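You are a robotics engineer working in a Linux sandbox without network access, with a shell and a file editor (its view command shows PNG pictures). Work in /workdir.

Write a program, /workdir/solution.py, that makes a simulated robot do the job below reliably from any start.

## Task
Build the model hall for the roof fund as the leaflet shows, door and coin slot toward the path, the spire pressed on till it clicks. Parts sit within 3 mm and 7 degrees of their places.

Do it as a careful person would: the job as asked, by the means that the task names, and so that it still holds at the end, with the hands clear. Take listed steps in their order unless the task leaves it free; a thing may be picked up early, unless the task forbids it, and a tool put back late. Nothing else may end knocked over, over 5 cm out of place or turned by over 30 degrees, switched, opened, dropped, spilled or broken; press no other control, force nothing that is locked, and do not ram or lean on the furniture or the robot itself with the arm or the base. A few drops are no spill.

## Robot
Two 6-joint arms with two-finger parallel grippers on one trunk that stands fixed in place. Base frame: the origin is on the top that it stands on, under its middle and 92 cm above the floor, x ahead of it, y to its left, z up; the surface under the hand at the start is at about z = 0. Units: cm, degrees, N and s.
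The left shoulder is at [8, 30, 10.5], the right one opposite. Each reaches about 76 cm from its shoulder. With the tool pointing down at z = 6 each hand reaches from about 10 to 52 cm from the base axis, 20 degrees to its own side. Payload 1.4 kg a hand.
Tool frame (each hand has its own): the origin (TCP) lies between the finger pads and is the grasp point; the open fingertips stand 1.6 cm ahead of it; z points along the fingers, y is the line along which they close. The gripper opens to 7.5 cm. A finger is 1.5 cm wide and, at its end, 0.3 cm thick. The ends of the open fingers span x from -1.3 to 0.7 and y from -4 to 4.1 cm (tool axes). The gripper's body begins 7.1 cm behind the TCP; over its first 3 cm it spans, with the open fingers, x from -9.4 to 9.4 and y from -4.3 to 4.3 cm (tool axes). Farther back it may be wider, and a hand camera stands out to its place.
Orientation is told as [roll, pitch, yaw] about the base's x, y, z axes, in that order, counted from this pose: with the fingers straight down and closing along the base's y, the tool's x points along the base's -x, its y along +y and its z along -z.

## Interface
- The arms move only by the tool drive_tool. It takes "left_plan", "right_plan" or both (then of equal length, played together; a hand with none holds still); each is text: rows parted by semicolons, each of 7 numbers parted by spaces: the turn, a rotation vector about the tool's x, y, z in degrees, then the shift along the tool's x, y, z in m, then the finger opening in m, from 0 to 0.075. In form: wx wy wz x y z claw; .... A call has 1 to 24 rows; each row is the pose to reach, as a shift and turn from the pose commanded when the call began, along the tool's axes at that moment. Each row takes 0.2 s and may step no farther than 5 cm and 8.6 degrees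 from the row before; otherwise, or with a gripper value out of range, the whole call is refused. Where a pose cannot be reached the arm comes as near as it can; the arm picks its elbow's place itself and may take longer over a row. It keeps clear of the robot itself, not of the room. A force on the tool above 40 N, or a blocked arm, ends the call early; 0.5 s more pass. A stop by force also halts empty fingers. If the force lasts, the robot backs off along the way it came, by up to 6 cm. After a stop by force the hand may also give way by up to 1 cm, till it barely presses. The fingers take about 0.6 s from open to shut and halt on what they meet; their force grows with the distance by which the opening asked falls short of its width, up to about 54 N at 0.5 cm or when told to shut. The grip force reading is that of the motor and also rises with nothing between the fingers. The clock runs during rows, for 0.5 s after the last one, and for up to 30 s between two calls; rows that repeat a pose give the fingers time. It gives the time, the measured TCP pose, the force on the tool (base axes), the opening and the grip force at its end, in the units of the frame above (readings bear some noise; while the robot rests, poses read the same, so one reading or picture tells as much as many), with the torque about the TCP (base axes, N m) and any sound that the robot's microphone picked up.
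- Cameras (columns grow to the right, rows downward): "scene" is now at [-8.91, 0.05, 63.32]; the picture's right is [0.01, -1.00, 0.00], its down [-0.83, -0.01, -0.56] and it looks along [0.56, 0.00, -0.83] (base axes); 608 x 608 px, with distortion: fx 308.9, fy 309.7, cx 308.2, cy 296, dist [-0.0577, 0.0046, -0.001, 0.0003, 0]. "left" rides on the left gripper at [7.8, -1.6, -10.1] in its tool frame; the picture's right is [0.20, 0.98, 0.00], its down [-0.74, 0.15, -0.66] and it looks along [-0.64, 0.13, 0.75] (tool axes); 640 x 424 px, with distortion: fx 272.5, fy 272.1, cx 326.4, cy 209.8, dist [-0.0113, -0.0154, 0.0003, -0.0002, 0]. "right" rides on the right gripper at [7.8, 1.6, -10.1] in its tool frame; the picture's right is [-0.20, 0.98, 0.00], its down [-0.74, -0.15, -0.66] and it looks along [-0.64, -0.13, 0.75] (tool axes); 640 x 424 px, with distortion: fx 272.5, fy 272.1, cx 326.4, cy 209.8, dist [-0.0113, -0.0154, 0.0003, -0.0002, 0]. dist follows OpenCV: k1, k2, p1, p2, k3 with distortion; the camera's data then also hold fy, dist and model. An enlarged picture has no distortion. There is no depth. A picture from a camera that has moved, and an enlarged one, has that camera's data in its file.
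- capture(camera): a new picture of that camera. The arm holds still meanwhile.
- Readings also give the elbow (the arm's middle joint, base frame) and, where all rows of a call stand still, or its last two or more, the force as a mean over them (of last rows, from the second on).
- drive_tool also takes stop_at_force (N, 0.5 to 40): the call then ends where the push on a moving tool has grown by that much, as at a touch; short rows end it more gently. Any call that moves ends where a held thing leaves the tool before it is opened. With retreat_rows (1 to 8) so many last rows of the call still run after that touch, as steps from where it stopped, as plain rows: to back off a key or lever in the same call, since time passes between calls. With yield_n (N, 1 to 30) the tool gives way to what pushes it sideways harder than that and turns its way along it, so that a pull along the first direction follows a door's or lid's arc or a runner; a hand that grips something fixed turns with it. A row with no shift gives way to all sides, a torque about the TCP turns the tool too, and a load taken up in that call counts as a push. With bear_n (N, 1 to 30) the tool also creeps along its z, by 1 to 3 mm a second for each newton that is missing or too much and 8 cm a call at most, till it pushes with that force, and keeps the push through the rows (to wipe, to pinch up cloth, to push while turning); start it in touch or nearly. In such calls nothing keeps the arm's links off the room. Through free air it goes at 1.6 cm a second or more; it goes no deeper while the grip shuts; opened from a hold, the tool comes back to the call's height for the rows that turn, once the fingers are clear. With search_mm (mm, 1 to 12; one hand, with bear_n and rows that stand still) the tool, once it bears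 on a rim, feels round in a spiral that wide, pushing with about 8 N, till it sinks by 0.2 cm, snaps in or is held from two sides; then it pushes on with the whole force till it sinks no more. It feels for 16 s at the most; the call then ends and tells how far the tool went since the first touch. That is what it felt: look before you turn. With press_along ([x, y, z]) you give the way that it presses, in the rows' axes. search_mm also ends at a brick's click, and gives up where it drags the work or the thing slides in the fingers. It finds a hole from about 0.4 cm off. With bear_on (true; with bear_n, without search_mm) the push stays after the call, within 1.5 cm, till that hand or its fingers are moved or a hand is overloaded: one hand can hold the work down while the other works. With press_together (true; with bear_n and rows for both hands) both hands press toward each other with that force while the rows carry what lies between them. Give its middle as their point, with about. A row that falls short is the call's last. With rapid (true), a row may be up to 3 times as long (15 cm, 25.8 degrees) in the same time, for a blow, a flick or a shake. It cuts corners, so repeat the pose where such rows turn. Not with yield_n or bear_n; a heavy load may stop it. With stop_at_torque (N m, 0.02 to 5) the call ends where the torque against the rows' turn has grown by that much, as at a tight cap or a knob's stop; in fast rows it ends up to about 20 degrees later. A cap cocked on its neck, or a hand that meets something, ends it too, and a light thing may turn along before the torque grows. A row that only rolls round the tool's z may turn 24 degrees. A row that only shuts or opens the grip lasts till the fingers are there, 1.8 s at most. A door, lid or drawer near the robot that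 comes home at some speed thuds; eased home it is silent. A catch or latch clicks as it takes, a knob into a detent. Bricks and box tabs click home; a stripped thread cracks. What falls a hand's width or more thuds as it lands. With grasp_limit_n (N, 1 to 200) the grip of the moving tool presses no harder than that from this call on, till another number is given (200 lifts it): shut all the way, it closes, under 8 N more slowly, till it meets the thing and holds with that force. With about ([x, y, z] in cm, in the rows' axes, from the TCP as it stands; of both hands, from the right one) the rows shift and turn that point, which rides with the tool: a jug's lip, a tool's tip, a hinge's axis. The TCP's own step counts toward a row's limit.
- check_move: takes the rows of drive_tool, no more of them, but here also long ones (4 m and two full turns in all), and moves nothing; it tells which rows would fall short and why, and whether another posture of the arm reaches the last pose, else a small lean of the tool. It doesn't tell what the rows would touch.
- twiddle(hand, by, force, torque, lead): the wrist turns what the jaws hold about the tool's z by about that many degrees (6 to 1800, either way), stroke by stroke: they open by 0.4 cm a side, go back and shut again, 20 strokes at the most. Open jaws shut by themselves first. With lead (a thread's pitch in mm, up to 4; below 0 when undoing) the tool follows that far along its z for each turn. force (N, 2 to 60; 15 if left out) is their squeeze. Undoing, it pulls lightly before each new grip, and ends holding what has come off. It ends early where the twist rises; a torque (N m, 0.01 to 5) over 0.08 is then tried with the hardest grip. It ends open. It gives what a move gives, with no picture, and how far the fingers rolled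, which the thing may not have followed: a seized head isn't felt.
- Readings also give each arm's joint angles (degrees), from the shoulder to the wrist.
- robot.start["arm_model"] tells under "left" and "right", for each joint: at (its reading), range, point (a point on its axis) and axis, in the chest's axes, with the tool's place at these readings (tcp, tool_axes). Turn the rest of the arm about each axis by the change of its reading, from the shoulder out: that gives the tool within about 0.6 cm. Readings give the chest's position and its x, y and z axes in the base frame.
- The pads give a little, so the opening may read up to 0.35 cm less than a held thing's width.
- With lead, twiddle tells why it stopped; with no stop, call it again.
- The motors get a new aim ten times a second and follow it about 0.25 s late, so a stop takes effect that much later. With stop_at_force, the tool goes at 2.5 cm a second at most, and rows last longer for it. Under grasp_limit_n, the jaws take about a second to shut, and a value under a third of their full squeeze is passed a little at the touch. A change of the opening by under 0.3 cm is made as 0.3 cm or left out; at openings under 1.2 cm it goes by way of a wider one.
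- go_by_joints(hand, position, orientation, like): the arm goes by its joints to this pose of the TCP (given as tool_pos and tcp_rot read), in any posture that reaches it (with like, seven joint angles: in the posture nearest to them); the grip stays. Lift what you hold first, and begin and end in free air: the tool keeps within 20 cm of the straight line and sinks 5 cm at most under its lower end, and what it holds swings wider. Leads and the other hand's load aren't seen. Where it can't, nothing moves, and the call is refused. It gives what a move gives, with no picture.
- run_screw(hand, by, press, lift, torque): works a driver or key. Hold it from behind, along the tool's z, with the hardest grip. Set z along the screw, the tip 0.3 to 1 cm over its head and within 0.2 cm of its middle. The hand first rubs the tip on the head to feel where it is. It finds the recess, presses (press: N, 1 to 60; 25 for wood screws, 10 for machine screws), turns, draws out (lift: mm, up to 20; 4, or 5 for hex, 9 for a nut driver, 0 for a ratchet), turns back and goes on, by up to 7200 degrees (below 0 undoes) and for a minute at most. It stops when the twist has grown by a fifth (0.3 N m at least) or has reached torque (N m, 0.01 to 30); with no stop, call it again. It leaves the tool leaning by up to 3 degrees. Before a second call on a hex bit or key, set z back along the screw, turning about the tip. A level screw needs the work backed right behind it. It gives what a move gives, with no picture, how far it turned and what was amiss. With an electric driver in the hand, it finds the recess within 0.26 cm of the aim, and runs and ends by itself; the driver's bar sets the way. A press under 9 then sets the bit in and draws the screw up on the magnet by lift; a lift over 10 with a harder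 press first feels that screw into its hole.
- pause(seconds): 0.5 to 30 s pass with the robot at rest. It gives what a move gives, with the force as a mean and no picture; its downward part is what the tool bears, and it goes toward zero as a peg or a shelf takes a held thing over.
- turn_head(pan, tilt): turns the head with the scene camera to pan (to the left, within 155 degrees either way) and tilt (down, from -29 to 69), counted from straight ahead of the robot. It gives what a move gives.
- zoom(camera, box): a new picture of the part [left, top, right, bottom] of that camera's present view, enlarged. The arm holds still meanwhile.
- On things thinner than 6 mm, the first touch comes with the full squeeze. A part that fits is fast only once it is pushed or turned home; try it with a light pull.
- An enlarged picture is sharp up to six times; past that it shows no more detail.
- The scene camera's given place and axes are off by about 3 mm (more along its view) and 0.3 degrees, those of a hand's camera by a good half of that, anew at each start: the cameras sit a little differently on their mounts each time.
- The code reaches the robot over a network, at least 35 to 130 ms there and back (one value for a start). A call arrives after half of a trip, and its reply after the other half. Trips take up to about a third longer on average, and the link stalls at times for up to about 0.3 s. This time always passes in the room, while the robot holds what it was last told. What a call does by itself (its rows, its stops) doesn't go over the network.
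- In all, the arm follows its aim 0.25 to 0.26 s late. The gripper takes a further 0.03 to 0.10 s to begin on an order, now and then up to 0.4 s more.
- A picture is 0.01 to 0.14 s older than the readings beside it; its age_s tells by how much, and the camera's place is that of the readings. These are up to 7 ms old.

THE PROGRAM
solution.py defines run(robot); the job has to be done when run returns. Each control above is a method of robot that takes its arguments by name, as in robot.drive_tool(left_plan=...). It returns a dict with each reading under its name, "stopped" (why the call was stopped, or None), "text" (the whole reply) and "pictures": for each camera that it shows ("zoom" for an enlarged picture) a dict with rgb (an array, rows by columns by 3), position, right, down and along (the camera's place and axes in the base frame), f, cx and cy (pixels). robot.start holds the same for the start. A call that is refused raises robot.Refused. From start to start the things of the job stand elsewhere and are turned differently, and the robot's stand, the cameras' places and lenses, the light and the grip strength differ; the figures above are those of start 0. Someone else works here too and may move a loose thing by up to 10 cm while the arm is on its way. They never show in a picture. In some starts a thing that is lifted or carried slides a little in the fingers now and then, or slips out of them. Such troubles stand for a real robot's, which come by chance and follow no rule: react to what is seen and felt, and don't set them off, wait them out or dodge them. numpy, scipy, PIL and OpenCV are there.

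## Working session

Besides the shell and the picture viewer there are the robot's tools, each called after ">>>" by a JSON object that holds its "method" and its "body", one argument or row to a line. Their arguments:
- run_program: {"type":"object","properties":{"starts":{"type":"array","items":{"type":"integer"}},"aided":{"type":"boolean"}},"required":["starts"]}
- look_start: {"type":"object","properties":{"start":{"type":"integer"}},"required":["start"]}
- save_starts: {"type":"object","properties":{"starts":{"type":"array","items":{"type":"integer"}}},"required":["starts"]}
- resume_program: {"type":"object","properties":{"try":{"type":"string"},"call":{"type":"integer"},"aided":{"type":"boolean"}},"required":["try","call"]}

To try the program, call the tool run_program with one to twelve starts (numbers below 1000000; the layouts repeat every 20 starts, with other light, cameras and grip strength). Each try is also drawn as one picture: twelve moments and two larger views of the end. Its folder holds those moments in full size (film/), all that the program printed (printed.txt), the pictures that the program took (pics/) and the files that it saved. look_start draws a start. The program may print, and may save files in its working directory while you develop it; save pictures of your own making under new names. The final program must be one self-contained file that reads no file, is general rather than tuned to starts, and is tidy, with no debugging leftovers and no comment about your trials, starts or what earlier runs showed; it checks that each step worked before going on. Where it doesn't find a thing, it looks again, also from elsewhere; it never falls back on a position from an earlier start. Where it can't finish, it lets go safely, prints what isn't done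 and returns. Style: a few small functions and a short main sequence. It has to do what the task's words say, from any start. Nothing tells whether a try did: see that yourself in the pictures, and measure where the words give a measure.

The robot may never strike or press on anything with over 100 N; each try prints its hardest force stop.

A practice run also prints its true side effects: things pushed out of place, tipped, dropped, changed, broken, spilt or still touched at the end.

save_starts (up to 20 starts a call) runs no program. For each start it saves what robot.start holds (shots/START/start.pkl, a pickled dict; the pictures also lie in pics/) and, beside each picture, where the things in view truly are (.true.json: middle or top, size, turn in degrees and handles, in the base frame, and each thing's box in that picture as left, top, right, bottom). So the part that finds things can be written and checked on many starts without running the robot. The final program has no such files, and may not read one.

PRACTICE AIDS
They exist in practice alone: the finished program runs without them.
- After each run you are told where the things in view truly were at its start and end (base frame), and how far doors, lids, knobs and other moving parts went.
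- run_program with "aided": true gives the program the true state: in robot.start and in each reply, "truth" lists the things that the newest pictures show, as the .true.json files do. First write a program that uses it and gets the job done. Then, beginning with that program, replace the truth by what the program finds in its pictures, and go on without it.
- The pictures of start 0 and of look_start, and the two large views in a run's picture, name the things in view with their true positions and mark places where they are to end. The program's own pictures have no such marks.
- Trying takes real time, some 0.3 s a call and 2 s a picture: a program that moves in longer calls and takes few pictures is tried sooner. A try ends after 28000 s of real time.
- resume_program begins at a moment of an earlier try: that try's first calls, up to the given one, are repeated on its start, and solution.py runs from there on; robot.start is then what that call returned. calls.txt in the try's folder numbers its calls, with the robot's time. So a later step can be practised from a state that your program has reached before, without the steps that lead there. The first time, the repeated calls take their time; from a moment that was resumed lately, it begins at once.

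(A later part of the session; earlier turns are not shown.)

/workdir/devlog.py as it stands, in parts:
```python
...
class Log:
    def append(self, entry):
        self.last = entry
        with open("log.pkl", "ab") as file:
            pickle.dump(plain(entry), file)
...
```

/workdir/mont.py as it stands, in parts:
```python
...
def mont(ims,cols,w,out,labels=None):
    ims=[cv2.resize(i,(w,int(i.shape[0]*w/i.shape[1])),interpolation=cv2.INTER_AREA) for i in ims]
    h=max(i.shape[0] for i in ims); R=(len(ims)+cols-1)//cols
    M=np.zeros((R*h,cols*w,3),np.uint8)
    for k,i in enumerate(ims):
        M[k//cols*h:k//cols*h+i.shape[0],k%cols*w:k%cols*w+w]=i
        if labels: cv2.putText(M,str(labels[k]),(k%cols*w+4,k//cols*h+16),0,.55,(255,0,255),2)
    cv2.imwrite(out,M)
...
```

>>> {"method": "run_program", "body": {
  "starts": [61,63,64,69,71,52,53,54,55,56,57,58]
}}

```text
start 61: the program ran to its end; ended at 1429 s after 771 calls; force stops 0; side effects: none; picture: runs/021_start61/film.png
truly, at the start (base frame, cm): corner post middle [23.8, -19.8, 6.0], turned -90.0 degrees; corner post middle [23.8, -25.3, 6.0], turned -90.0 degrees; corner post middle [29.3, -19.8, 6.0], turned -90.0 degrees; corner post middle [29.3, -25.3, 6.0], turned -90.0 degrees; door wall middle [23.8, 15.2, 5.3], turned -90.0 degrees; long window wall middle [29.8, 15.2, 5.3], turned -90.0 degrees; short window wall middle [35.8, 11.2, 5.3], turned -90.0 degrees; short window wall middle [35.8, 20.7, 5.3], turned -90.0 degrees; model roof middle [44.3, -25.3, 5.2], turned -90.0 degrees; bell tower middle [45.8, 21.2, 4.4], turned -90.0 degrees; chimney middle [45.8, 9.2, 3.8], turned -90.0 degrees; door step middle [45.8, 1.2, 2.8], turned -90.0 degrees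; lawn sign middle [23.8, -31.8, 4.7], turned -90.0 degrees; model tree middle [30.3, -31.8, 5.6], turned -90.0 degrees; spire middle [45.8, 15.2, 4.0], turned -90.0 degrees; measuring cup middle [33.9, 38.0, 3.0], turned 110.0 degrees
truly, at the end (base frame, cm): corner post middle [28.2, -10.4, 6.6], turned 0.0 degrees; corner post middle [28.2, 0.7, 6.6], turned -90.0 degrees; door wall middle [28.0, -4.8, 7.3], turned -90.0 degrees; model roof middle [31.8, -4.8, 13.0], turned -90.0 degrees; bell tower middle [31.8, -4.8, 17.6], turned -180.0 degrees; chimney middle [34.5, -10.0, 15.8], turned -180.0 degrees; door step middle [26.3, -4.9, 4.3], turned -90.0 degrees; lawn sign middle [23.7, -11.4, 5.2], turned -90.0 degrees; model tree middle [23.7, 1.7, 6.1], turned -29.0 degrees; spire middle [31.8, -4.8, 21.0], turned -121.0 degrees; measuring cup middle [33.9, 38.0, 3.0], turned 110.0 degrees; dinner bun middle [49.0, -44.5, 2.2]; dinner bun middle [49.1, -54.1, 2.4]; soup bowl middle [49.5, 36.0, 2.7], turned 90.0 degrees; kitchen scale tare button middle [49.4, 58.5, 1.9], slid to -0.0 (shut 0.0, open 0.2); pie plate middle [36.0, 62.0, 1.2], turned 90.0 degrees
truly, parts that move: kitchen scale tare button slides from 0 (shut) to 2 (open) mm: -0 at the start, -0 to -0 on the way, -0 at the end
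The hall is built.

start 63: the program ran to its end; ended at 1563 s after 841 calls; force stops 0; side effects: none; picture: runs/021_start63/film.png
truly, at the start (base frame, cm): corner post middle [23.8, -19.8, 6.0], turned -90.0 degrees; corner post middle [23.8, -25.3, 6.0], turned -90.0 degrees; corner post middle [29.3, -19.8, 6.0], turned -90.0 degrees; corner post middle [29.3, -25.3, 6.0], turned -90.0 degrees; door wall middle [23.8, 15.2, 5.3], turned -90.0 degrees; long window wall middle [29.8, 15.2, 5.3], turned -90.0 degrees; short window wall middle [35.8, 11.2, 5.3], turned -90.0 degrees; short window wall middle [35.8, 20.7, 5.3], turned -90.0 degrees; model roof middle [44.3, -25.3, 5.2], turned -90.0 degrees; bell tower middle [45.8, 21.2, 4.4], turned -90.0 degrees; chimney middle [45.8, 9.2, 3.8], turned -90.0 degrees; door step middle [45.8, 1.2, 2.8], turned -90.0 degrees; lawn sign middle [23.8, -31.8, 4.7], turned -90.0 degrees; model tree middle [30.3, -31.8, 5.6], turned -90.0 degrees; spire middle [45.8, 15.2, 4.0], turned -90.0 degrees; measuring cup middle [33.9, 38.0, 3.0], turned 110.0 degrees
truly, at the end (base frame, cm): corner post middle [28.2, -10.3, 6.6], turned 0.0 degrees; corner post middle [28.2, 0.7, 6.6], turned -90.0 degrees; door wall middle [28.0, -4.9, 7.3], turned -90.0 degrees; model roof middle [31.8, -4.8, 13.0], turned -90.0 degrees; bell tower middle [31.9, -4.8, 17.6], turned 180.0 degrees; chimney middle [34.4, -9.6, 16.4], turned -180.0 degrees; door step middle [26.3, -4.9, 4.3], turned -90.0 degrees; lawn sign middle [23.7, -11.4, 5.2], turned -90.0 degrees; model tree middle [23.7, 1.8, 6.1], turned -30.0 degrees; spire middle [31.9, -4.8, 21.0], turned -121.0 degrees; measuring cup middle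 [33.9, 38.0, 3.0], turned 110.0 degrees; dinner bun middle [49.0, -44.5, 2.2]; dinner bun middle [49.1, -54.1, 2.4]; soup bowl middle [49.5, 36.0, 2.7], turned 90.0 degrees; pie plate middle [36.0, 62.0, 1.2], turned 90.0 degrees; baking sheet middle [55.0, -49.0, 1.0], turned 180.0 degrees
truly, parts that move: kitchen scale tare button slides from 0 (shut) to 2 (open) mm: -0 at the start, -0 to -0 on the way, -0 at the end
Trying anew: a pose is out of reach
Trying anew: a pose is out of reach
The hall is built.

start 64: the program ran to its end; ended at 624 s after 354 calls; force stops 0; side effects: none; picture: runs/021_start64/film.png
truly, at the start (base frame, cm): corner post middle [23.8, -4.8, 6.0], turned -90.0 degrees; corner post middle [23.8, -10.3, 6.0], turned -90.0 degrees; corner post middle [29.3, -4.8, 6.0], turned -90.0 degrees; corner post middle [29.3, -10.3, 6.0], turned -90.0 degrees; door wall middle [23.8, 30.2, 5.3], turned -90.0 degrees; long window wall middle [29.8, 30.2, 5.3], turned -90.0 degrees; short window wall middle [35.8, 26.2, 5.3], turned -90.0 degrees; short window wall middle [35.8, 35.7, 5.3], turned -90.0 degrees; model roof middle [44.3, -10.3, 5.2], turned -90.0 degrees; bell tower middle [45.8, 36.2, 4.4], turned -90.0 degrees; chimney middle [45.8, 24.2, 3.8], turned -90.0 degrees; door step middle [45.8, 16.2, 2.8], turned -90.0 degrees; lawn sign middle [23.8, -16.8, 4.7], turned -90.0 degrees; model tree middle [30.3, -16.8, 5.6], turned -90.0 degrees; spire middle [45.8, 30.2, 4.0], turned -90.0 degrees; dinner bun middle [49.0, -29.5, 2.2]
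truly, at the end (base frame, cm): corner post middle [35.4, 15.7, 6.6], turned -180.0 degrees; corner post middle [35.3, 4.7, 6.6], turned 90.0 degrees; corner post middle [28.1, 4.7, 6.6], turned 0.0 degrees; corner post middle [28.2, 15.7, 6.6], turned -90.0 degrees; door wall middle [23.8, 30.2, 5.3], turned -90.0 degrees; long window wall middle [29.8, 30.2, 5.3], turned -90.0 degrees; short window wall middle [31.7, 4.6, 7.3], turned 0.0 degrees; short window wall middle [31.7, 15.7, 7.3], turned -180.0 degrees; model roof middle [44.3, -10.3, 5.2], turned -90.0 degrees; bell tower middle [45.8, 36.2, 4.4], turned -90.0 degrees; chimney middle [45.8, 24.2, 3.8], turned -90.0 degrees; door step middle [45.8, 16.2, 2.8], turned -90.0 degrees; lawn sign middle [23.8, -16.8, 4.7], turned -90.0 degrees; model tree middle [30.3, -16.8, 5.6], turned -90.0 degrees; spire middle [45.8, 30.2, 4.0], turned -90.0 degrees; measuring cup middle [33.9, 53.0, 3.0], turned 110.0 degrees
Trying anew: no way was found to bring the long wall to its place
Trying anew: no way was found to bring the long wall to its place
Trying anew: no way was found to bring the long wall to its place
Trying anew: no way was found to bring the long wall to its place
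Trying anew: no way was found to bring the long wall to its place
Trying anew: no way was found to bring the long wall to its place
Given up: the long wall could not be built in. Not built in: long wall, door wall, step, roof, chimney, tower, spire, sign, tree.

start 69: the program ran to its end; ended at 1440 s after 803 calls; force stops 0; side effects: none; picture: runs/021_start69/film.png
truly, at the start (base frame, cm): corner post middle [18.8, -4.8, 6.0], turned -90.0 degrees; corner post middle [18.8, -10.3, 6.0], turned -90.0 degrees; corner post middle [24.3, -4.8, 6.0], turned -90.0 degrees; corner post middle [24.3, -10.3, 6.0], turned -90.0 degrees; door wall middle [18.8, 30.2, 5.3], turned -90.0 degrees; long window wall middle [24.8, 30.2, 5.3], turned -90.0 degrees; short window wall middle [30.8, 26.2, 5.3], turned -90.0 degrees; short window wall middle [30.8, 35.7, 5.3], turned -90.0 degrees; model roof middle [39.3, -10.3, 5.2], turned -90.0 degrees; bell tower middle [40.8, 36.2, 4.4], turned -90.0 degrees; chimney middle [40.8, 24.2, 3.8], turned -90.0 degrees; door step middle [40.8, 16.2, 2.8], turned -90.0 degrees; lawn sign middle [18.8, -16.8, 4.7], turned -90.0 degrees; model tree middle [25.3, -16.8, 5.6], turned -90.0 degrees; spire middle [40.8, 30.2, 4.0], turned -90.0 degrees; dinner bun middle [44.0, -29.5, 2.2]
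truly, at the end (base frame, cm): corner post middle [23.2, 4.7, 6.6], turned 0.0 degrees; corner post middle [23.2, 15.7, 6.6], turned -90.0 degrees; door wall middle [23.1, 10.2, 7.3], turned -90.0 degrees; model roof middle [26.8, 10.1, 13.0], turned -90.0 degrees; bell tower middle [26.8, 10.1, 17.6], turned 180.0 degrees; chimney middle [29.3, 4.9, 15.8], turned 180.0 degrees; door step middle [21.3, 10.2, 4.3], turned -90.0 degrees; lawn sign middle [18.7, 3.6, 5.2], turned -90.0 degrees; model tree middle [18.7, 16.8, 6.1], turned -2.0 degrees; spire middle [26.8, 10.1, 21.0], turned -150.0 degrees; dinner bun middle [44.1, -39.1, 2.4]; measuring cup middle [28.9, 53.0, 3.0], turned 110.0 degrees; soup bowl middle [44.5, 51.0, 2.7], turned 90.0 degrees; dinner bun middle [44.0, -29.5, 2.2]; baking sheet middle [50.0, -34.0, 1.0], turned 180.0 degrees; dinner bun middle [56.2, -38.9, 2.3]
The hall is built.

start 71: the program ran to its end; ended at 1467 s after 802 calls; force stops 0; side effects: none; picture: runs/021_start71/film.png
truly, at the start (base frame, cm): corner post middle [18.8, 0.2, 6.0], turned -90.0 degrees; corner post middle [18.8, -5.3, 6.0], turned -90.0 degrees; corner post middle [24.3, 0.2, 6.0], turned -90.0 degrees; corner post middle [24.3, -5.3, 6.0], turned -90.0 degrees; door wall middle [18.8, 35.2, 5.3], turned -90.0 degrees; long window wall middle [24.8, 35.2, 5.3], turned -90.0 degrees; short window wall middle [30.8, 31.2, 5.3], turned -90.0 degrees; short window wall middle [30.8, 40.7, 5.3], turned -90.0 degrees; model roof middle [39.3, -5.3, 5.2], turned -90.0 degrees; bell tower middle [40.8, 41.2, 4.4], turned -90.0 degrees; chimney middle [40.8, 29.2, 3.8], turned -90.0 degrees; door step middle [40.8, 21.2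, 2.8], turned -90.0 degrees; lawn sign middle [18.8, -11.8, 4.7], turned -90.0 degrees; model tree middle [25.3, -11.8, 5.6], turned -90.0 degrees; spire middle [40.8, 35.2, 4.0], turned -90.0 degrees; dinner bun middle [44.1, -34.1, 2.4]
truly, at the end (base frame, cm): corner post middle [23.2, 9.7, 6.6], turned 0.0 degrees; corner post middle [23.2, 20.7, 6.6], turned -90.0 degrees; door wall middle [23.1, 15.1, 7.3], turned -90.0 degrees; model roof middle [26.9, 15.1, 13.0], turned -90.0 degrees; bell tower middle [26.9, 15.0, 17.6], turned -180.0 degrees; chimney middle [29.5, 9.9, 15.8], turned -90.0 degrees; door step middle [21.3, 15.1, 4.3], turned -91.0 degrees; lawn sign middle [18.8, 8.6, 5.2], turned -90.0 degrees; model tree middle [18.8, 21.8, 6.1], turned -1.0 degrees; spire middle [26.9, 15.0, 21.0], turned -120.0 degrees; dinner bun middle [44.1, -34.1, 2.4]; measuring cup middle [28.9, 58.0, 3.0], turned 110.0 degrees; soup bowl middle [44.5, 56.0, 2.7], turned 90.0 degrees; dinner bun middle [56.2, -33.9, 2.3]; dinner bun middle [44.0, -24.5, 2.2]; baking sheet middle [50.0, -29.0, 1.0], turned 180.0 degrees
The hall is built.

start 52: the program ran to its end; ended at 1540 s after 874 calls; force stops 0; side effects: none; picture: runs/021_start52/film.png
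truly, at the start (base frame, cm): corner post middle [23.8, -9.8, 6.0], turned -90.0 degrees; corner post middle [23.8, -15.3, 6.0], turned -90.0 degrees; corner post middle [29.3, -9.8, 6.0], turned -90.0 degrees; corner post middle [29.3, -15.3, 6.0], turned -90.0 degrees; door wall middle [23.8, 25.2, 5.3], turned -90.0 degrees; long window wall middle [29.8, 25.2, 5.3], turned -90.0 degrees; short window wall middle [35.8, 21.2, 5.3], turned -90.0 degrees; short window wall middle [35.8, 30.7, 5.3], turned -90.0 degrees; model roof middle [44.3, -15.3, 5.2], turned -90.0 degrees; bell tower middle [45.8, 31.2, 4.4], turned -90.0 degrees; chimney middle [45.8, 19.2, 3.8], turned -90.0 degrees; door step middle [45.8, 11.2, 2.8], turned -90.0 degrees; lawn sign middle [23.8, -21.8, 4.7], turned -90.0 degrees; model tree middle [30.3, -21.8, 5.6], turned -90.0 degrees; spire middle [45.8, 25.2, 4.0], turned -90.0 degrees; dinner bun middle [49.0, -34.5, 2.2]
truly, at the end (base frame, cm): corner post middle [28.2, -0.4, 6.6], turned 0.0 degrees; corner post middle [28.2, 10.6, 6.6], turned -90.0 degrees; door wall middle [28.1, 5.1, 7.3], turned -90.0 degrees; model roof middle [31.8, 5.1, 13.0], turned -90.0 degrees; bell tower middle [31.9, 5.1, 17.6], turned -180.0 degrees; chimney middle [34.4, 0.0, 15.8], turned -180.0 degrees; door step middle [26.3, 5.2, 4.3], turned -90.0 degrees; lawn sign middle [23.7, -1.5, 5.2], turned -89.0 degrees; model tree middle [23.7, 11.7, 6.1], turned -61.0 degrees; spire middle [31.9, 5.1, 21.0], turned -179.0 degrees; measuring cup middle [33.9, 48.0, 3.0], turned 110.0 degrees; dinner bun middle [49.1, -44.1, 2.4]; soup bowl middle [49.5, 46.0, 2.7], turned 90.0 degrees; dinner bun middle [49.0, -34.5, 2.2]; baking sheet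 middle [55.0, -39.0, 1.0], turned 180.0 degrees; dinner bun middle [61.2, -43.9, 2.3]
truly, parts that move: kitchen scale tare button slides from 0 (shut) to 2 (open) mm: -0 at the start, -0 to -0 on the way, -0 at the end
Trying anew: the hand camera does not show what it should
The hall is built.

start 53: the program ran to its end; ended at 1268 s after 736 calls; force stops 0; side effects: none; picture: runs/021_start53/film.png
truly, at the start (base frame, cm): corner post middle [23.8, -9.8, 6.0], turned -90.0 degrees; corner post middle [23.8, -15.3, 6.0], turned -90.0 degrees; corner post middle [29.3, -9.8, 6.0], turned -90.0 degrees; corner post middle [29.3, -15.3, 6.0], turned -90.0 degrees; door wall middle [23.8, 25.2, 5.3], turned -90.0 degrees; long window wall middle [29.8, 25.2, 5.3], turned -90.0 degrees; short window wall middle [35.8, 21.2, 5.3], turned -90.0 degrees; short window wall middle [35.8, 30.7, 5.3], turned -90.0 degrees; model roof middle [44.3, -15.3, 5.2], turned -90.0 degrees; bell tower middle [45.8, 31.2, 4.4], turned -90.0 degrees; chimney middle [45.8, 19.2, 3.8], turned -90.0 degrees; door step middle [45.8, 11.2, 2.8], turned -90.0 degrees; lawn sign middle [23.8, -21.8, 4.7], turned -90.0 degrees; model tree middle [30.3, -21.8, 5.6], turned -90.0 degrees; spire middle [45.8, 25.2, 4.0], turned -90.0 degrees; dinner bun middle [49.0, -34.5, 2.2]
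truly, at the end (base frame, cm): corner post middle [28.2, -0.4, 6.6], turned 0.0 degrees; corner post middle [28.2, 10.6, 6.6], turned -90.0 degrees; door wall middle [28.1, 5.2, 7.3], turned -90.0 degrees; model roof middle [31.7, 5.0, 13.0], turned -90.0 degrees; bell tower middle [31.8, 5.0, 17.6], turned -180.0 degrees; chimney middle [34.3, -0.1, 15.8], turned 180.0 degrees; door step middle [26.3, 5.1, 4.3], turned -90.0 degrees; lawn sign middle [23.7, -1.5, 5.2], turned -90.0 degrees; model tree middle [23.7, 11.7, 6.1], turned -61.0 degrees; spire middle [31.8, 5.0, 21.0], turned -122.0 degrees; measuring cup middle [33.9, 48.0, 3.0], turned 110.0 degrees; dinner bun middle [49.1, -44.1, 2.4]; soup bowl middle [49.5, 46.0, 2.7], turned 90.0 degrees; dinner bun middle [49.0, -34.5, 2.2]; baking sheet middle [55.0, -39.0, 1.0], turned 180.0 degrees; dinner bun middle [61.2, -43.9, 2.3]
truly, parts that move: kitchen scale tare button slides from 0 (shut) to 2 (open) mm: -0 at the start, -0 to -0 on the way, -0 at the end
Trying anew: the hand camera does not show what it should
The hall is built.

start 54: the program ran to its end; ended at 1351 s after 778 calls; force stops 0; side effects: none; picture: runs/021_start54/film.png
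truly, at the start (base frame, cm): corner post middle [23.8, -9.8, 6.0], turned -90.0 degrees; corner post middle [23.8, -15.3, 6.0], turned -90.0 degrees; corner post middle [29.3, -9.8, 6.0], turned -90.0 degrees; corner post middle [29.3, -15.3, 6.0], turned -90.0 degrees; door wall middle [23.8, 25.2, 5.3], turned -90.0 degrees; long window wall middle [29.8, 25.2, 5.3], turned -90.0 degrees; short window wall middle [35.8, 21.2, 5.3], turned -90.0 degrees; short window wall middle [35.8, 30.7, 5.3], turned -90.0 degrees; model roof middle [44.3, -15.3, 5.2], turned -90.0 degrees; bell tower middle [45.8, 31.2, 4.4], turned -90.0 degrees; chimney middle [45.8, 19.2, 3.8], turned -90.0 degrees; door step middle [45.8, 11.2, 2.8], turned -90.0 degrees; lawn sign middle [23.8, -21.8, 4.7], turned -90.0 degrees; model tree middle [30.3, -21.8, 5.6], turned -90.0 degrees; spire middle [45.8, 25.2, 4.0], turned -90.0 degrees; dinner bun middle [49.0, -34.5, 2.2]
truly, at the end (base frame, cm): corner post middle [28.2, -0.4, 6.6], turned 0.0 degrees; corner post middle [28.2, 10.7, 6.6], turned -90.0 degrees; door wall middle [28.0, 5.2, 7.3], turned -90.0 degrees; model roof middle [31.8, 5.1, 13.0], turned -90.0 degrees; bell tower middle [31.9, 5.1, 17.6], turned -180.0 degrees; chimney middle [34.4, -0.1, 15.8], turned -180.0 degrees; door step middle [26.3, 5.2, 4.3], turned -90.0 degrees; lawn sign middle [23.7, -1.4, 5.2], turned -90.0 degrees; model tree middle [23.7, 11.8, 6.1], turned -61.0 degrees; spire middle [31.9, 5.1, 21.0], turned -150.0 degrees; measuring cup middle [33.9, 48.0, 3.0], turned 110.0 degrees; dinner bun middle [49.1, -44.1, 2.4]; soup bowl middle [49.5, 46.0, 2.7], turned 90.0 degrees; dinner bun middle [49.0, -34.5, 2.2]; baking sheet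 middle [55.0, -39.0, 1.0], turned 180.0 degrees; dinner bun middle [61.2, -43.9, 2.3]
truly, parts that move: kitchen scale tare button slides from 0 (shut) to 2 (open) mm: -0 at the start, -0 to -0 on the way, -0 at the end
The hall is built.

start 55: the program ran to its end; ended at 1414 s after 800 calls; force stops 0; side effects: none; picture: runs/021_start55/film.png
truly, at the start (base frame, cm): corner post middle [23.8, -9.8, 6.0], turned -90.0 degrees; corner post middle [23.8, -15.3, 6.0], turned -90.0 degrees; corner post middle [29.3, -9.8, 6.0], turned -90.0 degrees; corner post middle [29.3, -15.3, 6.0], turned -90.0 degrees; door wall middle [23.8, 25.2, 5.3], turned -90.0 degrees; long window wall middle [29.8, 25.2, 5.3], turned -90.0 degrees; short window wall middle [35.8, 21.2, 5.3], turned -90.0 degrees; short window wall middle [35.8, 30.7, 5.3], turned -90.0 degrees; model roof middle [44.3, -15.3, 5.2], turned -90.0 degrees; bell tower middle [45.8, 31.2, 4.4], turned -90.0 degrees; chimney middle [45.8, 19.2, 3.8], turned -90.0 degrees; door step middle [45.8, 11.2, 2.8], turned -90.0 degrees; lawn sign middle [23.8, -21.8, 4.7], turned -90.0 degrees; model tree middle [30.3, -21.8, 5.6], turned -90.0 degrees; spire middle [45.8, 25.2, 4.0], turned -90.0 degrees; dinner bun middle [49.0, -34.5, 2.2]
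truly, at the end (base frame, cm): corner post middle [28.2, -0.4, 6.6], turned 0.0 degrees; corner post middle [28.2, 10.6, 6.6], turned -89.0 degrees; door wall middle [28.1, 5.1, 7.3], turned -90.0 degrees; model roof middle [31.8, 5.2, 13.0], turned -90.0 degrees; bell tower middle [31.9, 5.1, 17.6], turned 180.0 degrees; chimney middle [34.4, 0.0, 15.8], turned 180.0 degrees; door step middle [26.3, 5.1, 4.3], turned -90.0 degrees; lawn sign middle [23.7, -1.5, 5.2], turned -90.0 degrees; model tree middle [23.7, 11.7, 6.1], turned -61.0 degrees; spire middle [31.9, 5.1, 21.0], turned -150.0 degrees; measuring cup middle [33.9, 48.0, 3.0], turned 110.0 degrees; soup bowl middle [49.5, 46.0, 2.7], turned 90.0 degrees; dinner bun middle [49.1, -44.1, 2.4]; dinner bun middle [49.0, -34.5, 2.2]; baking sheet middle [55.0, -39.0, 1.0], turned 180.0 degrees; dinner bun middle [61.2, -43.9, 2.3]
truly, parts that move: kitchen scale tare button slides from 0 (shut) to 2 (open) mm: -0 at the start, -0 to -0 on the way, -0 at the end
The hall is built.

start 56: the program ran to its end; ended at 1585 s after 858 calls; force stops 0; side effects: none; picture: runs/021_start56/film.png
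truly, at the start (base frame, cm): corner post middle [23.8, -9.8, 6.0], turned -90.0 degrees; corner post middle [23.8, -15.3, 6.0], turned -90.0 degrees; corner post middle [29.3, -9.8, 6.0], turned -90.0 degrees; corner post middle [29.3, -15.3, 6.0], turned -90.0 degrees; door wall middle [23.8, 25.2, 5.3], turned -90.0 degrees; long window wall middle [29.8, 25.2, 5.3], turned -90.0 degrees; short window wall middle [35.8, 21.2, 5.3], turned -90.0 degrees; short window wall middle [35.8, 30.7, 5.3], turned -90.0 degrees; model roof middle [44.3, -15.3, 5.2], turned -90.0 degrees; bell tower middle [45.8, 31.2, 4.4], turned -90.0 degrees; chimney middle [45.8, 19.2, 3.8], turned -90.0 degrees; door step middle [45.8, 11.2, 2.8], turned -90.0 degrees; lawn sign middle [23.8, -21.8, 4.7], turned -90.0 degrees; model tree middle [30.3, -21.8, 5.6], turned -90.0 degrees; spire middle [45.8, 25.2, 4.0], turned -90.0 degrees; dinner bun middle [49.0, -34.5, 2.2]
truly, at the end (base frame, cm): corner post middle [28.2, -0.4, 6.6], turned 0.0 degrees; corner post middle [28.2, 10.6, 6.6], turned -90.0 degrees; door wall middle [28.1, 5.1, 7.3], turned -90.0 degrees; model roof middle [31.9, 5.2, 13.0], turned -90.0 degrees; bell tower middle [31.9, 5.1, 17.6], turned 90.0 degrees; chimney middle [34.5, 0.0, 15.8], turned 180.0 degrees; door step middle [26.3, 5.2, 4.3], turned -90.0 degrees; lawn sign middle [23.7, -1.5, 5.2], turned -89.0 degrees; model tree middle [23.7, 11.7, 6.1], turned -61.0 degrees; spire middle [31.9, 5.1, 21.0], turned -149.0 degrees; measuring cup middle [33.9, 48.0, 3.0], turned 110.0 degrees; dinner bun middle [49.1, -44.1, 2.4]; soup bowl middle [49.5, 46.0, 2.7], turned 90.0 degrees; dinner bun middle [49.0, -34.5, 2.2]; baking sheet middle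 [55.0, -39.0, 1.0], turned 180.0 degrees; dinner bun middle [61.2, -43.9, 2.3]
truly, parts that move: kitchen scale tare button slides from 0 (shut) to 2 (open) mm: -0 at the start, -0 to -0 on the way, -0 at the end
The hall is built.

start 57: the program ran to its end; ended at 1607 s after 864 calls; force stops 0; side effects: none; picture: runs/021_start57/film.png
truly, at the start (base frame, cm): corner post middle [23.8, -9.8, 6.0], turned -90.0 degrees; corner post middle [23.8, -15.3, 6.0], turned -90.0 degrees; corner post middle [29.3, -9.8, 6.0], turned -90.0 degrees; corner post middle [29.3, -15.3, 6.0], turned -90.0 degrees; door wall middle [23.8, 25.2, 5.3], turned -90.0 degrees; long window wall middle [29.8, 25.2, 5.3], turned -90.0 degrees; short window wall middle [35.8, 21.2, 5.3], turned -90.0 degrees; short window wall middle [35.8, 30.7, 5.3], turned -90.0 degrees; model roof middle [44.3, -15.3, 5.2], turned -90.0 degrees; bell tower middle [45.8, 31.2, 4.4], turned -90.0 degrees; chimney middle [45.8, 19.2, 3.8], turned -90.0 degrees; door step middle [45.8, 11.2, 2.8], turned -90.0 degrees; lawn sign middle [23.8, -21.8, 4.7], turned -90.0 degrees; model tree middle [30.3, -21.8, 5.6], turned -90.0 degrees; spire middle [45.8, 25.2, 4.0], turned -90.0 degrees; dinner bun middle [49.0, -34.5, 2.2]
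truly, at the end (base frame, cm): corner post middle [28.2, -0.4, 6.6], turned 0.0 degrees; corner post middle [28.2, 10.7, 6.6], turned -90.0 degrees; door wall middle [28.1, 5.2, 7.3], turned -90.0 degrees; model roof middle [32.0, 5.1, 13.0], turned -90.0 degrees; bell tower middle [32.0, 5.1, 17.6], turned 180.0 degrees; chimney middle [34.6, -0.1, 15.8], turned 180.0 degrees; door step middle [26.3, 5.2, 4.3], turned -89.0 degrees; lawn sign middle [23.7, -1.4, 5.2], turned -90.0 degrees; model tree middle [23.7, 11.7, 6.1], turned -60.0 degrees; spire middle [32.0, 5.1, 21.0], turned -121.0 degrees; measuring cup middle [33.9, 48.0, 3.0], turned 110.0 degrees; soup bowl middle [49.5, 46.0, 2.7], turned 90.0 degrees; dinner bun middle [49.1, -44.1, 2.4]; dinner bun middle [49.0, -34.5, 2.2]; baking sheet middle [55.0, -39.0, 1.0], turned 180.0 degrees; dinner bun middle [61.2, -43.9, 2.3]
truly, parts that move: kitchen scale tare button slides from 0 (shut) to 2 (open) mm: -0 at the start, -0 to -0 on the way, -0 at the end
Trying anew: the hand camera does not show what it should
The hall is built.

start 58: the program ran to its end; ended at 1378 s after 773 calls; force stops 0; side effects: none; picture: runs/021_start58/film.png
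truly, at the start (base frame, cm): corner post middle [23.8, -9.8, 6.0], turned -90.0 degrees; corner post middle [23.8, -15.3, 6.0], turned -90.0 degrees; corner post middle [29.3, -9.8, 6.0], turned -90.0 degrees; corner post middle [29.3, -15.3, 6.0], turned -90.0 degrees; door wall middle [23.8, 25.2, 5.3], turned -90.0 degrees; long window wall middle [29.8, 25.2, 5.3], turned -90.0 degrees; short window wall middle [35.8, 21.2, 5.3], turned -90.0 degrees; short window wall middle [35.8, 30.7, 5.3], turned -90.0 degrees; model roof middle [44.3, -15.3, 5.2], turned -90.0 degrees; bell tower middle [45.8, 31.2, 4.4], turned -90.0 degrees; chimney middle [45.8, 19.2, 3.8], turned -90.0 degrees; door step middle [45.8, 11.2, 2.8], turned -90.0 degrees; lawn sign middle [23.8, -21.8, 4.7], turned -90.0 degrees; model tree middle [30.3, -21.8, 5.6], turned -90.0 degrees; spire middle [45.8, 25.2, 4.0], turned -90.0 degrees; dinner bun middle [49.0, -34.5, 2.2]
truly, at the end (base frame, cm): corner post middle [28.2, -0.3, 6.6], turned 0.0 degrees; corner post middle [28.2, 10.7, 6.6], turned -90.0 degrees; door wall middle [28.0, 5.2, 7.3], turned -90.0 degrees; model roof middle [32.0, 5.1, 13.0], turned -90.0 degrees; bell tower middle [32.0, 5.1, 17.6], turned -90.0 degrees; chimney middle [34.5, 0.0, 15.8], turned -90.0 degrees; door step middle [26.3, 5.2, 4.3], turned -90.0 degrees; lawn sign middle [23.7, -1.4, 5.2], turned -90.0 degrees; model tree middle [23.7, 11.7, 6.1], turned -61.0 degrees; spire middle [32.0, 5.1, 21.0], turned -120.0 degrees; measuring cup middle [33.9, 48.0, 3.0], turned 110.0 degrees; dinner bun middle [49.1, -44.1, 2.4]; soup bowl middle [49.5, 46.0, 2.7], turned 90.0 degrees; dinner bun middle [49.0, -34.5, 2.2]; baking sheet middle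 [55.0, -39.0, 1.0], turned 180.0 degrees; dinner bun middle [61.2, -43.9, 2.3]
truly, parts that move: kitchen scale tare button slides from 0 (shut) to 2 (open) mm: -0 at the start, -0 to -0 on the way, -0 at the end
The hall is built.
```

```bash
cd /workdir; ls runs/021_start63 runs/021_start63/pics | head -20; ls runs/021_start63/pics | wc -l; head -c 1500 runs/021_start63/calls.txt
```

```text
runs/021_start63:
calls.txt
film
film.png
pics
printed.txt
solution.py

runs/021_start63/pics:
000_left.json
000_left.png
000_right.json
000_right.png
000_scene.json
000_scene.png
007_scene.json
007_scene.png
008_zoom.json
008_zoom.png
009_zoom.json
688
1 1.1 s go_by_joints
2 2.2 s go_by_joints
3 3.3 s go_by_joints
4 4.5 s go_by_joints
5 5.7 s turn_head
6 5.8 s capture
7 6.3 s zoom
8 6.4 s zoom
9 6.5 s zoom
10 6.7 s capture
11 6.8 s zoom
12 7.0 s zoom
13 7.1 s zoom
14 19.3 s drive_tool
15 23.4 s drive_tool
16 23.5 s capture
17 24.7 s drive_tool
18 28.8 s drive_tool
19 28.9 s capture
20 30.1 s drive_tool
21 35.6 s drive_tool
22 37.6 s drive_tool
23 37.7 s capture
24 39.0 s drive_tool
25 44.4 s drive_tool
26 46.4 s drive_tool
27 46.5 s capture
28 47.8 s drive_tool
29 53.3 s drive_tool
30 55.4 s drive_tool
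31 56.2 s go_by_joints
32 57.3 s drive_tool
33 61.4 s drive_tool
34 61.5 s capture
35 63.8 s drive_tool
36 67.8 s drive_tool
37 68.0 s capture
38 69.2 s drive_tool
39 74.6 s drive_tool
40 76.7 s drive_tool
41 76.8 s capture
42 78.0 s drive_tool
43 83.5 s drive_tool
44 85.5 s drive_tool
45 85.7 s capture
46 86.9 s drive_tool
47 91.0 s drive_tool
48 91.9 s go_by_joints
49 95.5 s drive_tool
50 99.5 s drive_tool
51 99.6 s capture
52 102.4 s drive_tool
53 102.6 s capture
54 102.8 s zoom
55 106.0 s drive_tool
56 106.2 s capture
57 110.6 s drive_tool
58 113.5 s drive_tool
59 113.6 s capture
60 117.9 s drive_tool
61 120.6 s drive_tool
62 120.7 s capture
63 122.5 s drive_tool
64 125.5 s drive_tool
65 125.7 s capture
66 127.4 s drive_tool
67 133.0 s drive_tool
68 135.2 s drive_tool
69 135.4 s capture
70 137.9 s drive_tool
71 138.0 s capture
72 138.2 s zoom
73 142.5 s drive_tool
74 146.8 s drive_tool
75 151.0 s drive_tool
76 151.2 s cap
```

View /workdir/runs/021_start63/film.png

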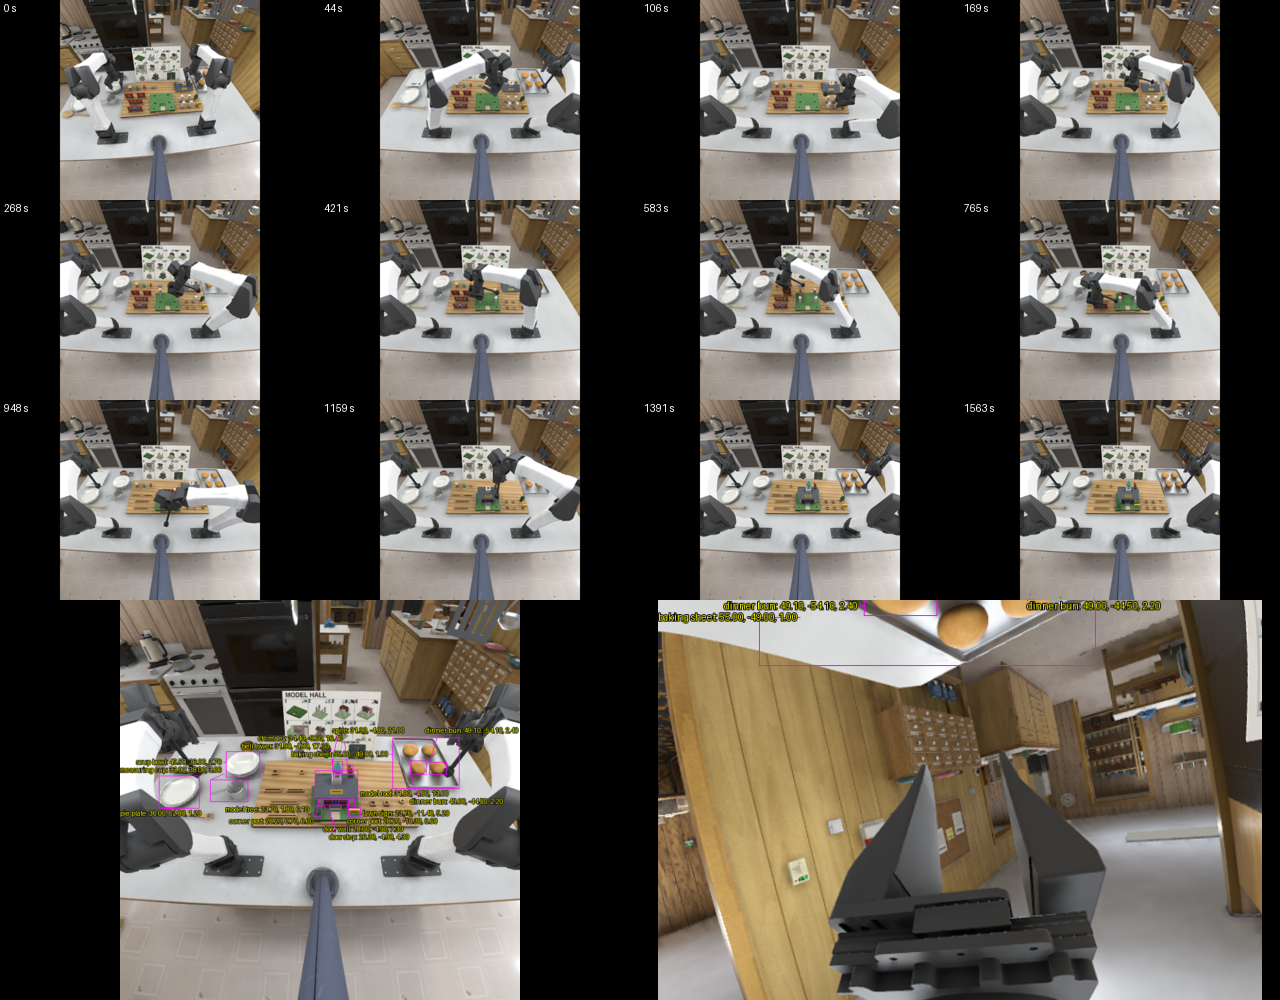

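```bash
cd /workdir; cat mont.py; awk '$2>1080 && $2<1300' runs/021_start63/calls.txt | awk '{printf "%s:%s:%s ", $1,int($2),substr($4,1,1)}'; echo; ls runs/021_start63/pics | grep png | awk -F_ '$1>575 && $1<700' | tr '\n' ' '
```

```text
import sys,cv2,numpy as np
def mont(ims,cols,w,out,labels=None):
    ims=[cv2.resize(i,(w,int(i.shape[0]*w/i.shape[1])),interpolation=cv2.INTER_AREA) for i in ims]
    h=max(i.shape[0] for i in ims); R=(len(ims)+cols-1)//cols
    M=np.zeros((R*h,cols*w,3),np.uint8)
    for k,i in enumerate(ims):
        M[k//cols*h:k//cols*h+i.shape[0],k%cols*w:k%cols*w+w]=i
        if labels: cv2.putText(M,str(labels[k]),(k%cols*w+4,k//cols*h+16),0,.55,(255,0,255),2)
    cv2.imwrite(out,M)
if __name__=='__main__':
    f=sys.argv[4:]; mont([cv2.imread(x) for x in f],int(sys.argv[2]),int(sys.argv[3]),sys.argv[1],[x.split('/')[-1][:-4] for x in f])
567:1081:d 568:1082:d 569:1082:c 570:1082:z 571:1084:d 572:1084:c 573:1085:d 574:1087:d 575:1089:d 576:1089:c 577:1089:z 578:1091:d 579:1094:d 580:1095:d 581:1099:d 582:1100:g 583:1100:c 584:1100:z 585:1101:z 586:1101:z 587:1103:d 588:1109:d 589:1111:d 590:1111:c 591:1114:d 592:1114:c 593:1114:z 594:1117:d 595:1117:c 596:1121:d 597:1123:d 598:1123:c 599:1128:d 600:1129:d 601:1130:c 602:1134:d 603:1136:d 604:1137:d 605:1140:d 606:1140:c 607:1143:d 608:1147:d 609:1147:c 610:1150:d 611:1150:c 612:1150:z 613:1155:d 614:1159:d 615:1163:d 616:1163:c 617:1163:z 618:1167:d 619:1169:d 620:1169:c 621:1169:z 622:1171:d 623:1171:c 624:1173:d 625:1175:d 626:1178:d 627:1178:c 628:1178:z 629:1180:d 630:1184:d 631:1185:g 632:1186:d 633:1190:d 634:1190:c 635:1192:d 636:1192:c 637:1193:z 638:1195:d 639:1196:c 640:1197:d 641:1200:d 642:1200:c 643:1202:d 644:1206:d 645:1206:c 646:1209:d 647:1209:c 648:1209:z 649:1214:d 650:1218:d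 651:1222:d 652:1222:c 653:1222:z 654:1227:d 655:1231:d 656:1235:d 657:1235:c 658:1236:z 659:1240:d 660:1244:d 661:1244:c 662:1245:z 663:1248:d 664:1251:d 665:1253:d 666:1253:c 667:1253:z 668:1254:d 669:1256:d 670:1259:d 671:1259:c 672:1260:z 673:1262:d 674:1265:d 675:1266:d 676:1271:d 677:1273:d 678:1274:g 679:1274:c 680:1274:z 681:1275:z 682:1275:z 683:1279:d 684:1283:d 685:1283:c 686:1286:d 687:1286:c 688:1286:z 689:1289:d 690:1289:c 691:1294:d 692:1295:d 693:1295:c 
579_right.png 580_zoom.png 584_right.png 586_right.png 587_zoom.png 589_right.png 592_right.png 595_right.png 597_right.png 598_zoom.png 603_right.png 604_zoom.png 608_right.png 609_zoom.png 614_right.png 615_zoom.png 619_right.png 620_zoom.png 624_right.png 625_zoom.png 627_right.png 631_right.png 632_zoom.png 638_scene.png 639_zoom.png 640_zoom.png 641_zoom.png 645_right.png 647_right.png 648_zoom.png 650_right.png 653_right.png 656_right.png 661_right.png 664_right.png 666_right.png 667_zoom.png 672_right.png 673_zoom.png 676_right.png 677_zoom.png 679_right.png 683_right.png 684_zoom.png 690_left.png 692_left.png 693_zoom.png 695_left.png 698_left.png 
```

```bash
cd /workdir; P=runs/021_start63/pics; python3 mont.py pics/m2.png 3 600 $P/656_right.png $P/661_right.png $P/666_right.png $P/667_zoom.png $P/673_zoom.png $P/677_zoom.png $P/679_right.png $P/683_right.png $P/684_zoom.png; ls $P | grep png | tail -12 | tr '\n' ' '
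```

```text
878_zoom.png 880_right.png 881_zoom.png 884_right.png 885_zoom.png 888_right.png 892_right.png 893_zoom.png 898_scene.png 899_zoom.png 900_zoom.png 901_zoom.png 
```

View /workdir/pics/m2.png

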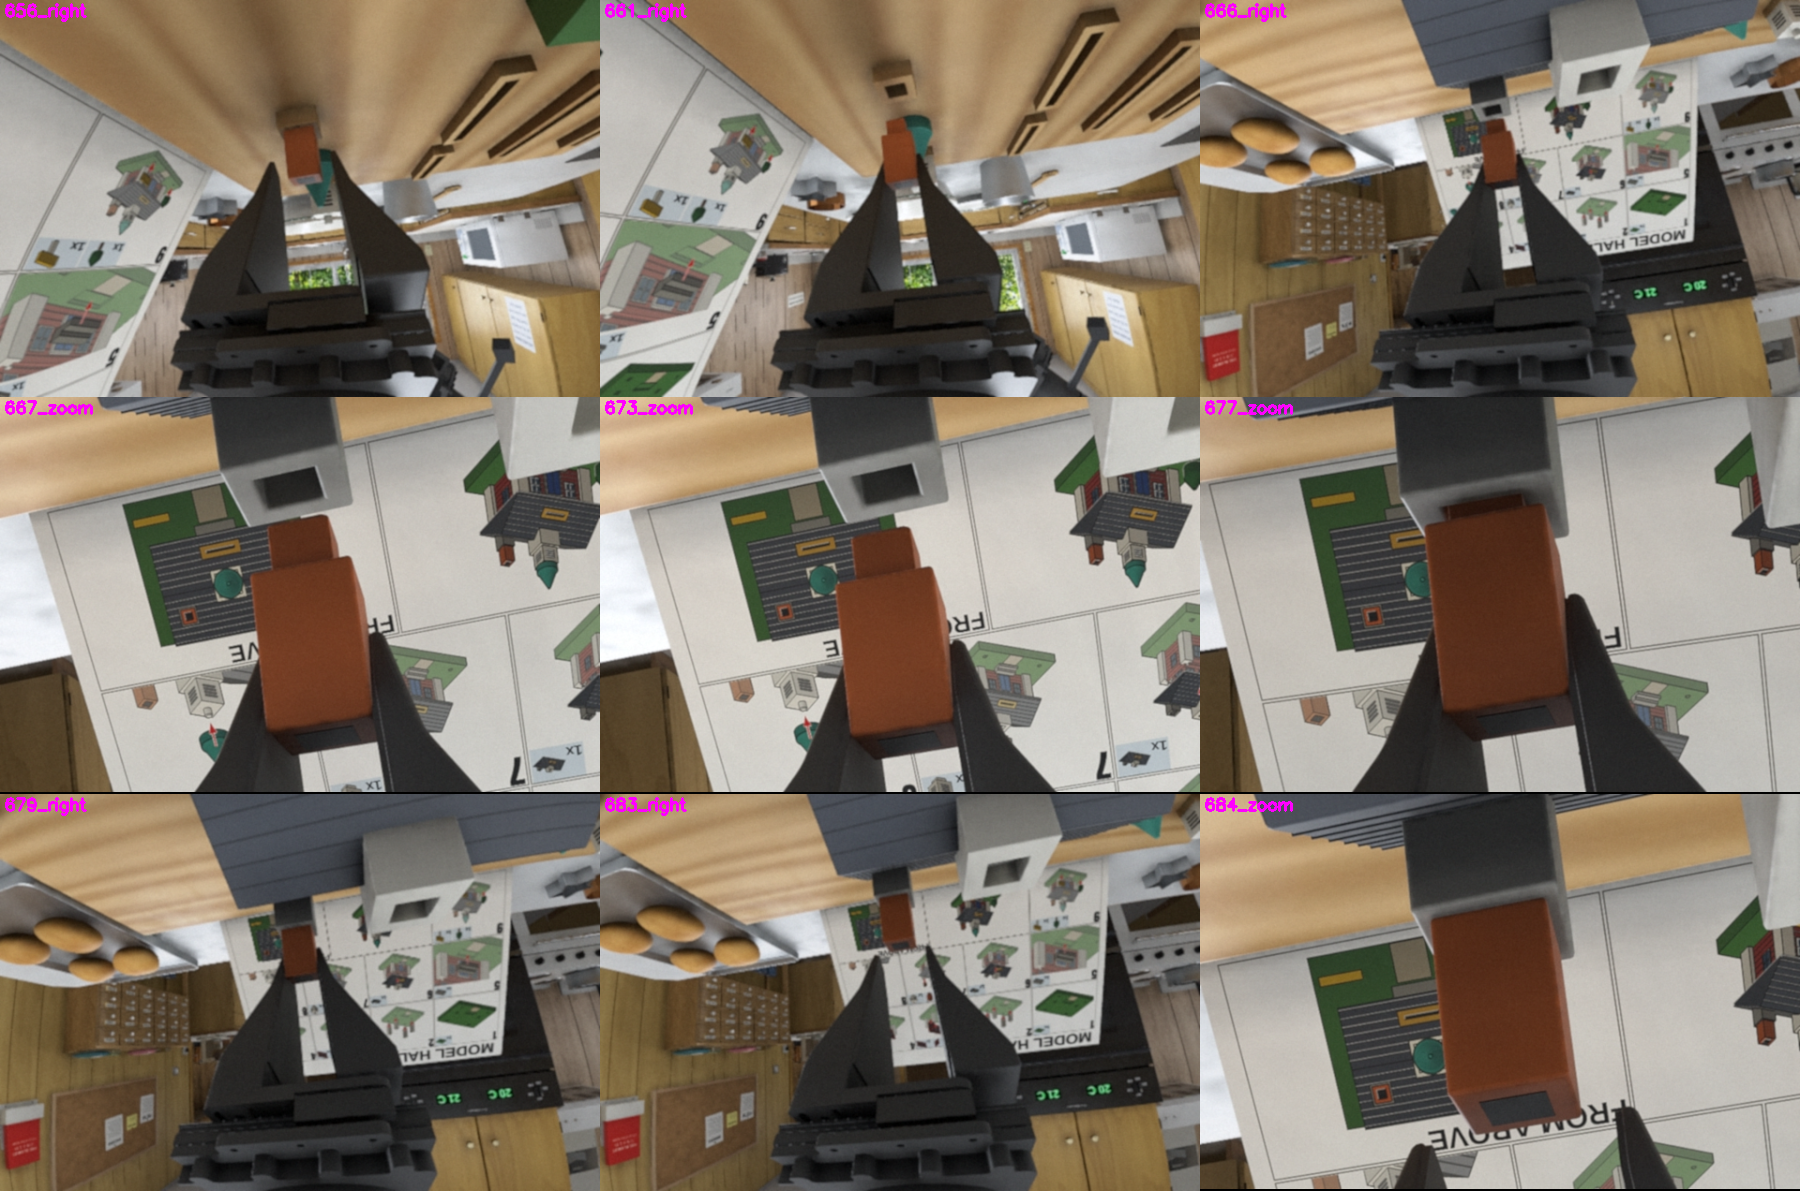

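```bash
cd /workdir; P=runs/021_start63/pics; ls $P | grep png | awk -F_ '$1>=735' | tr '\n' ' '; python3 - <<'E'
import cv2,glob,json,numpy as np
from mont import mont
P='runs/021_start63/pics/'
F=sorted(glob.glob(P+'*_scene.png')); ims=[];lab=[]
for f in F[-5:]:
    n=int(f[len(P):][:3]); g=P+'%03d_zoom.png'%(n+2); ims.append(cv2.imread(g)); lab.append(n+2)
mont(ims,3,600,'pics/m2.png',lab)
E
```

```text
736_scene.png 737_zoom.png 738_zoom.png 739_zoom.png 742_left.png 744_left.png 745_zoom.png 747_left.png 750_left.png 753_left.png 756_left.png 759_left.png 761_left.png 762_zoom.png 766_left.png 767_zoom.png 772_left.png 773_zoom.png 776_left.png 777_zoom.png 779_left.png 781_left.png 784_left.png 792_left.png 793_zoom.png 800_scene.png 801_zoom.png 802_zoom.png 803_zoom.png 807_right.png 809_right.png 810_zoom.png 812_right.png 815_right.png 818_right.png 821_right.png 823_right.png 824_zoom.png 827_right.png 828_zoom.png 831_right.png 832_zoom.png 834_right.png 838_right.png 839_zoom.png 844_right.png 846_right.png 847_zoom.png 849_right.png 852_right.png 855_right.png 857_right.png 858_zoom.png 862_right.png 863_zoom.png 869_right.png 870_zoom.png 872_right.png 873_zoom.png 877_right.png 878_zoom.png 880_right.png 881_zoom.png 884_right.png 885_zoom.png 888_right.png 892_right.png 893_zoom.png 898_scene.png 899_zoom.png 900_zoom.png 901_zoom.png 
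```

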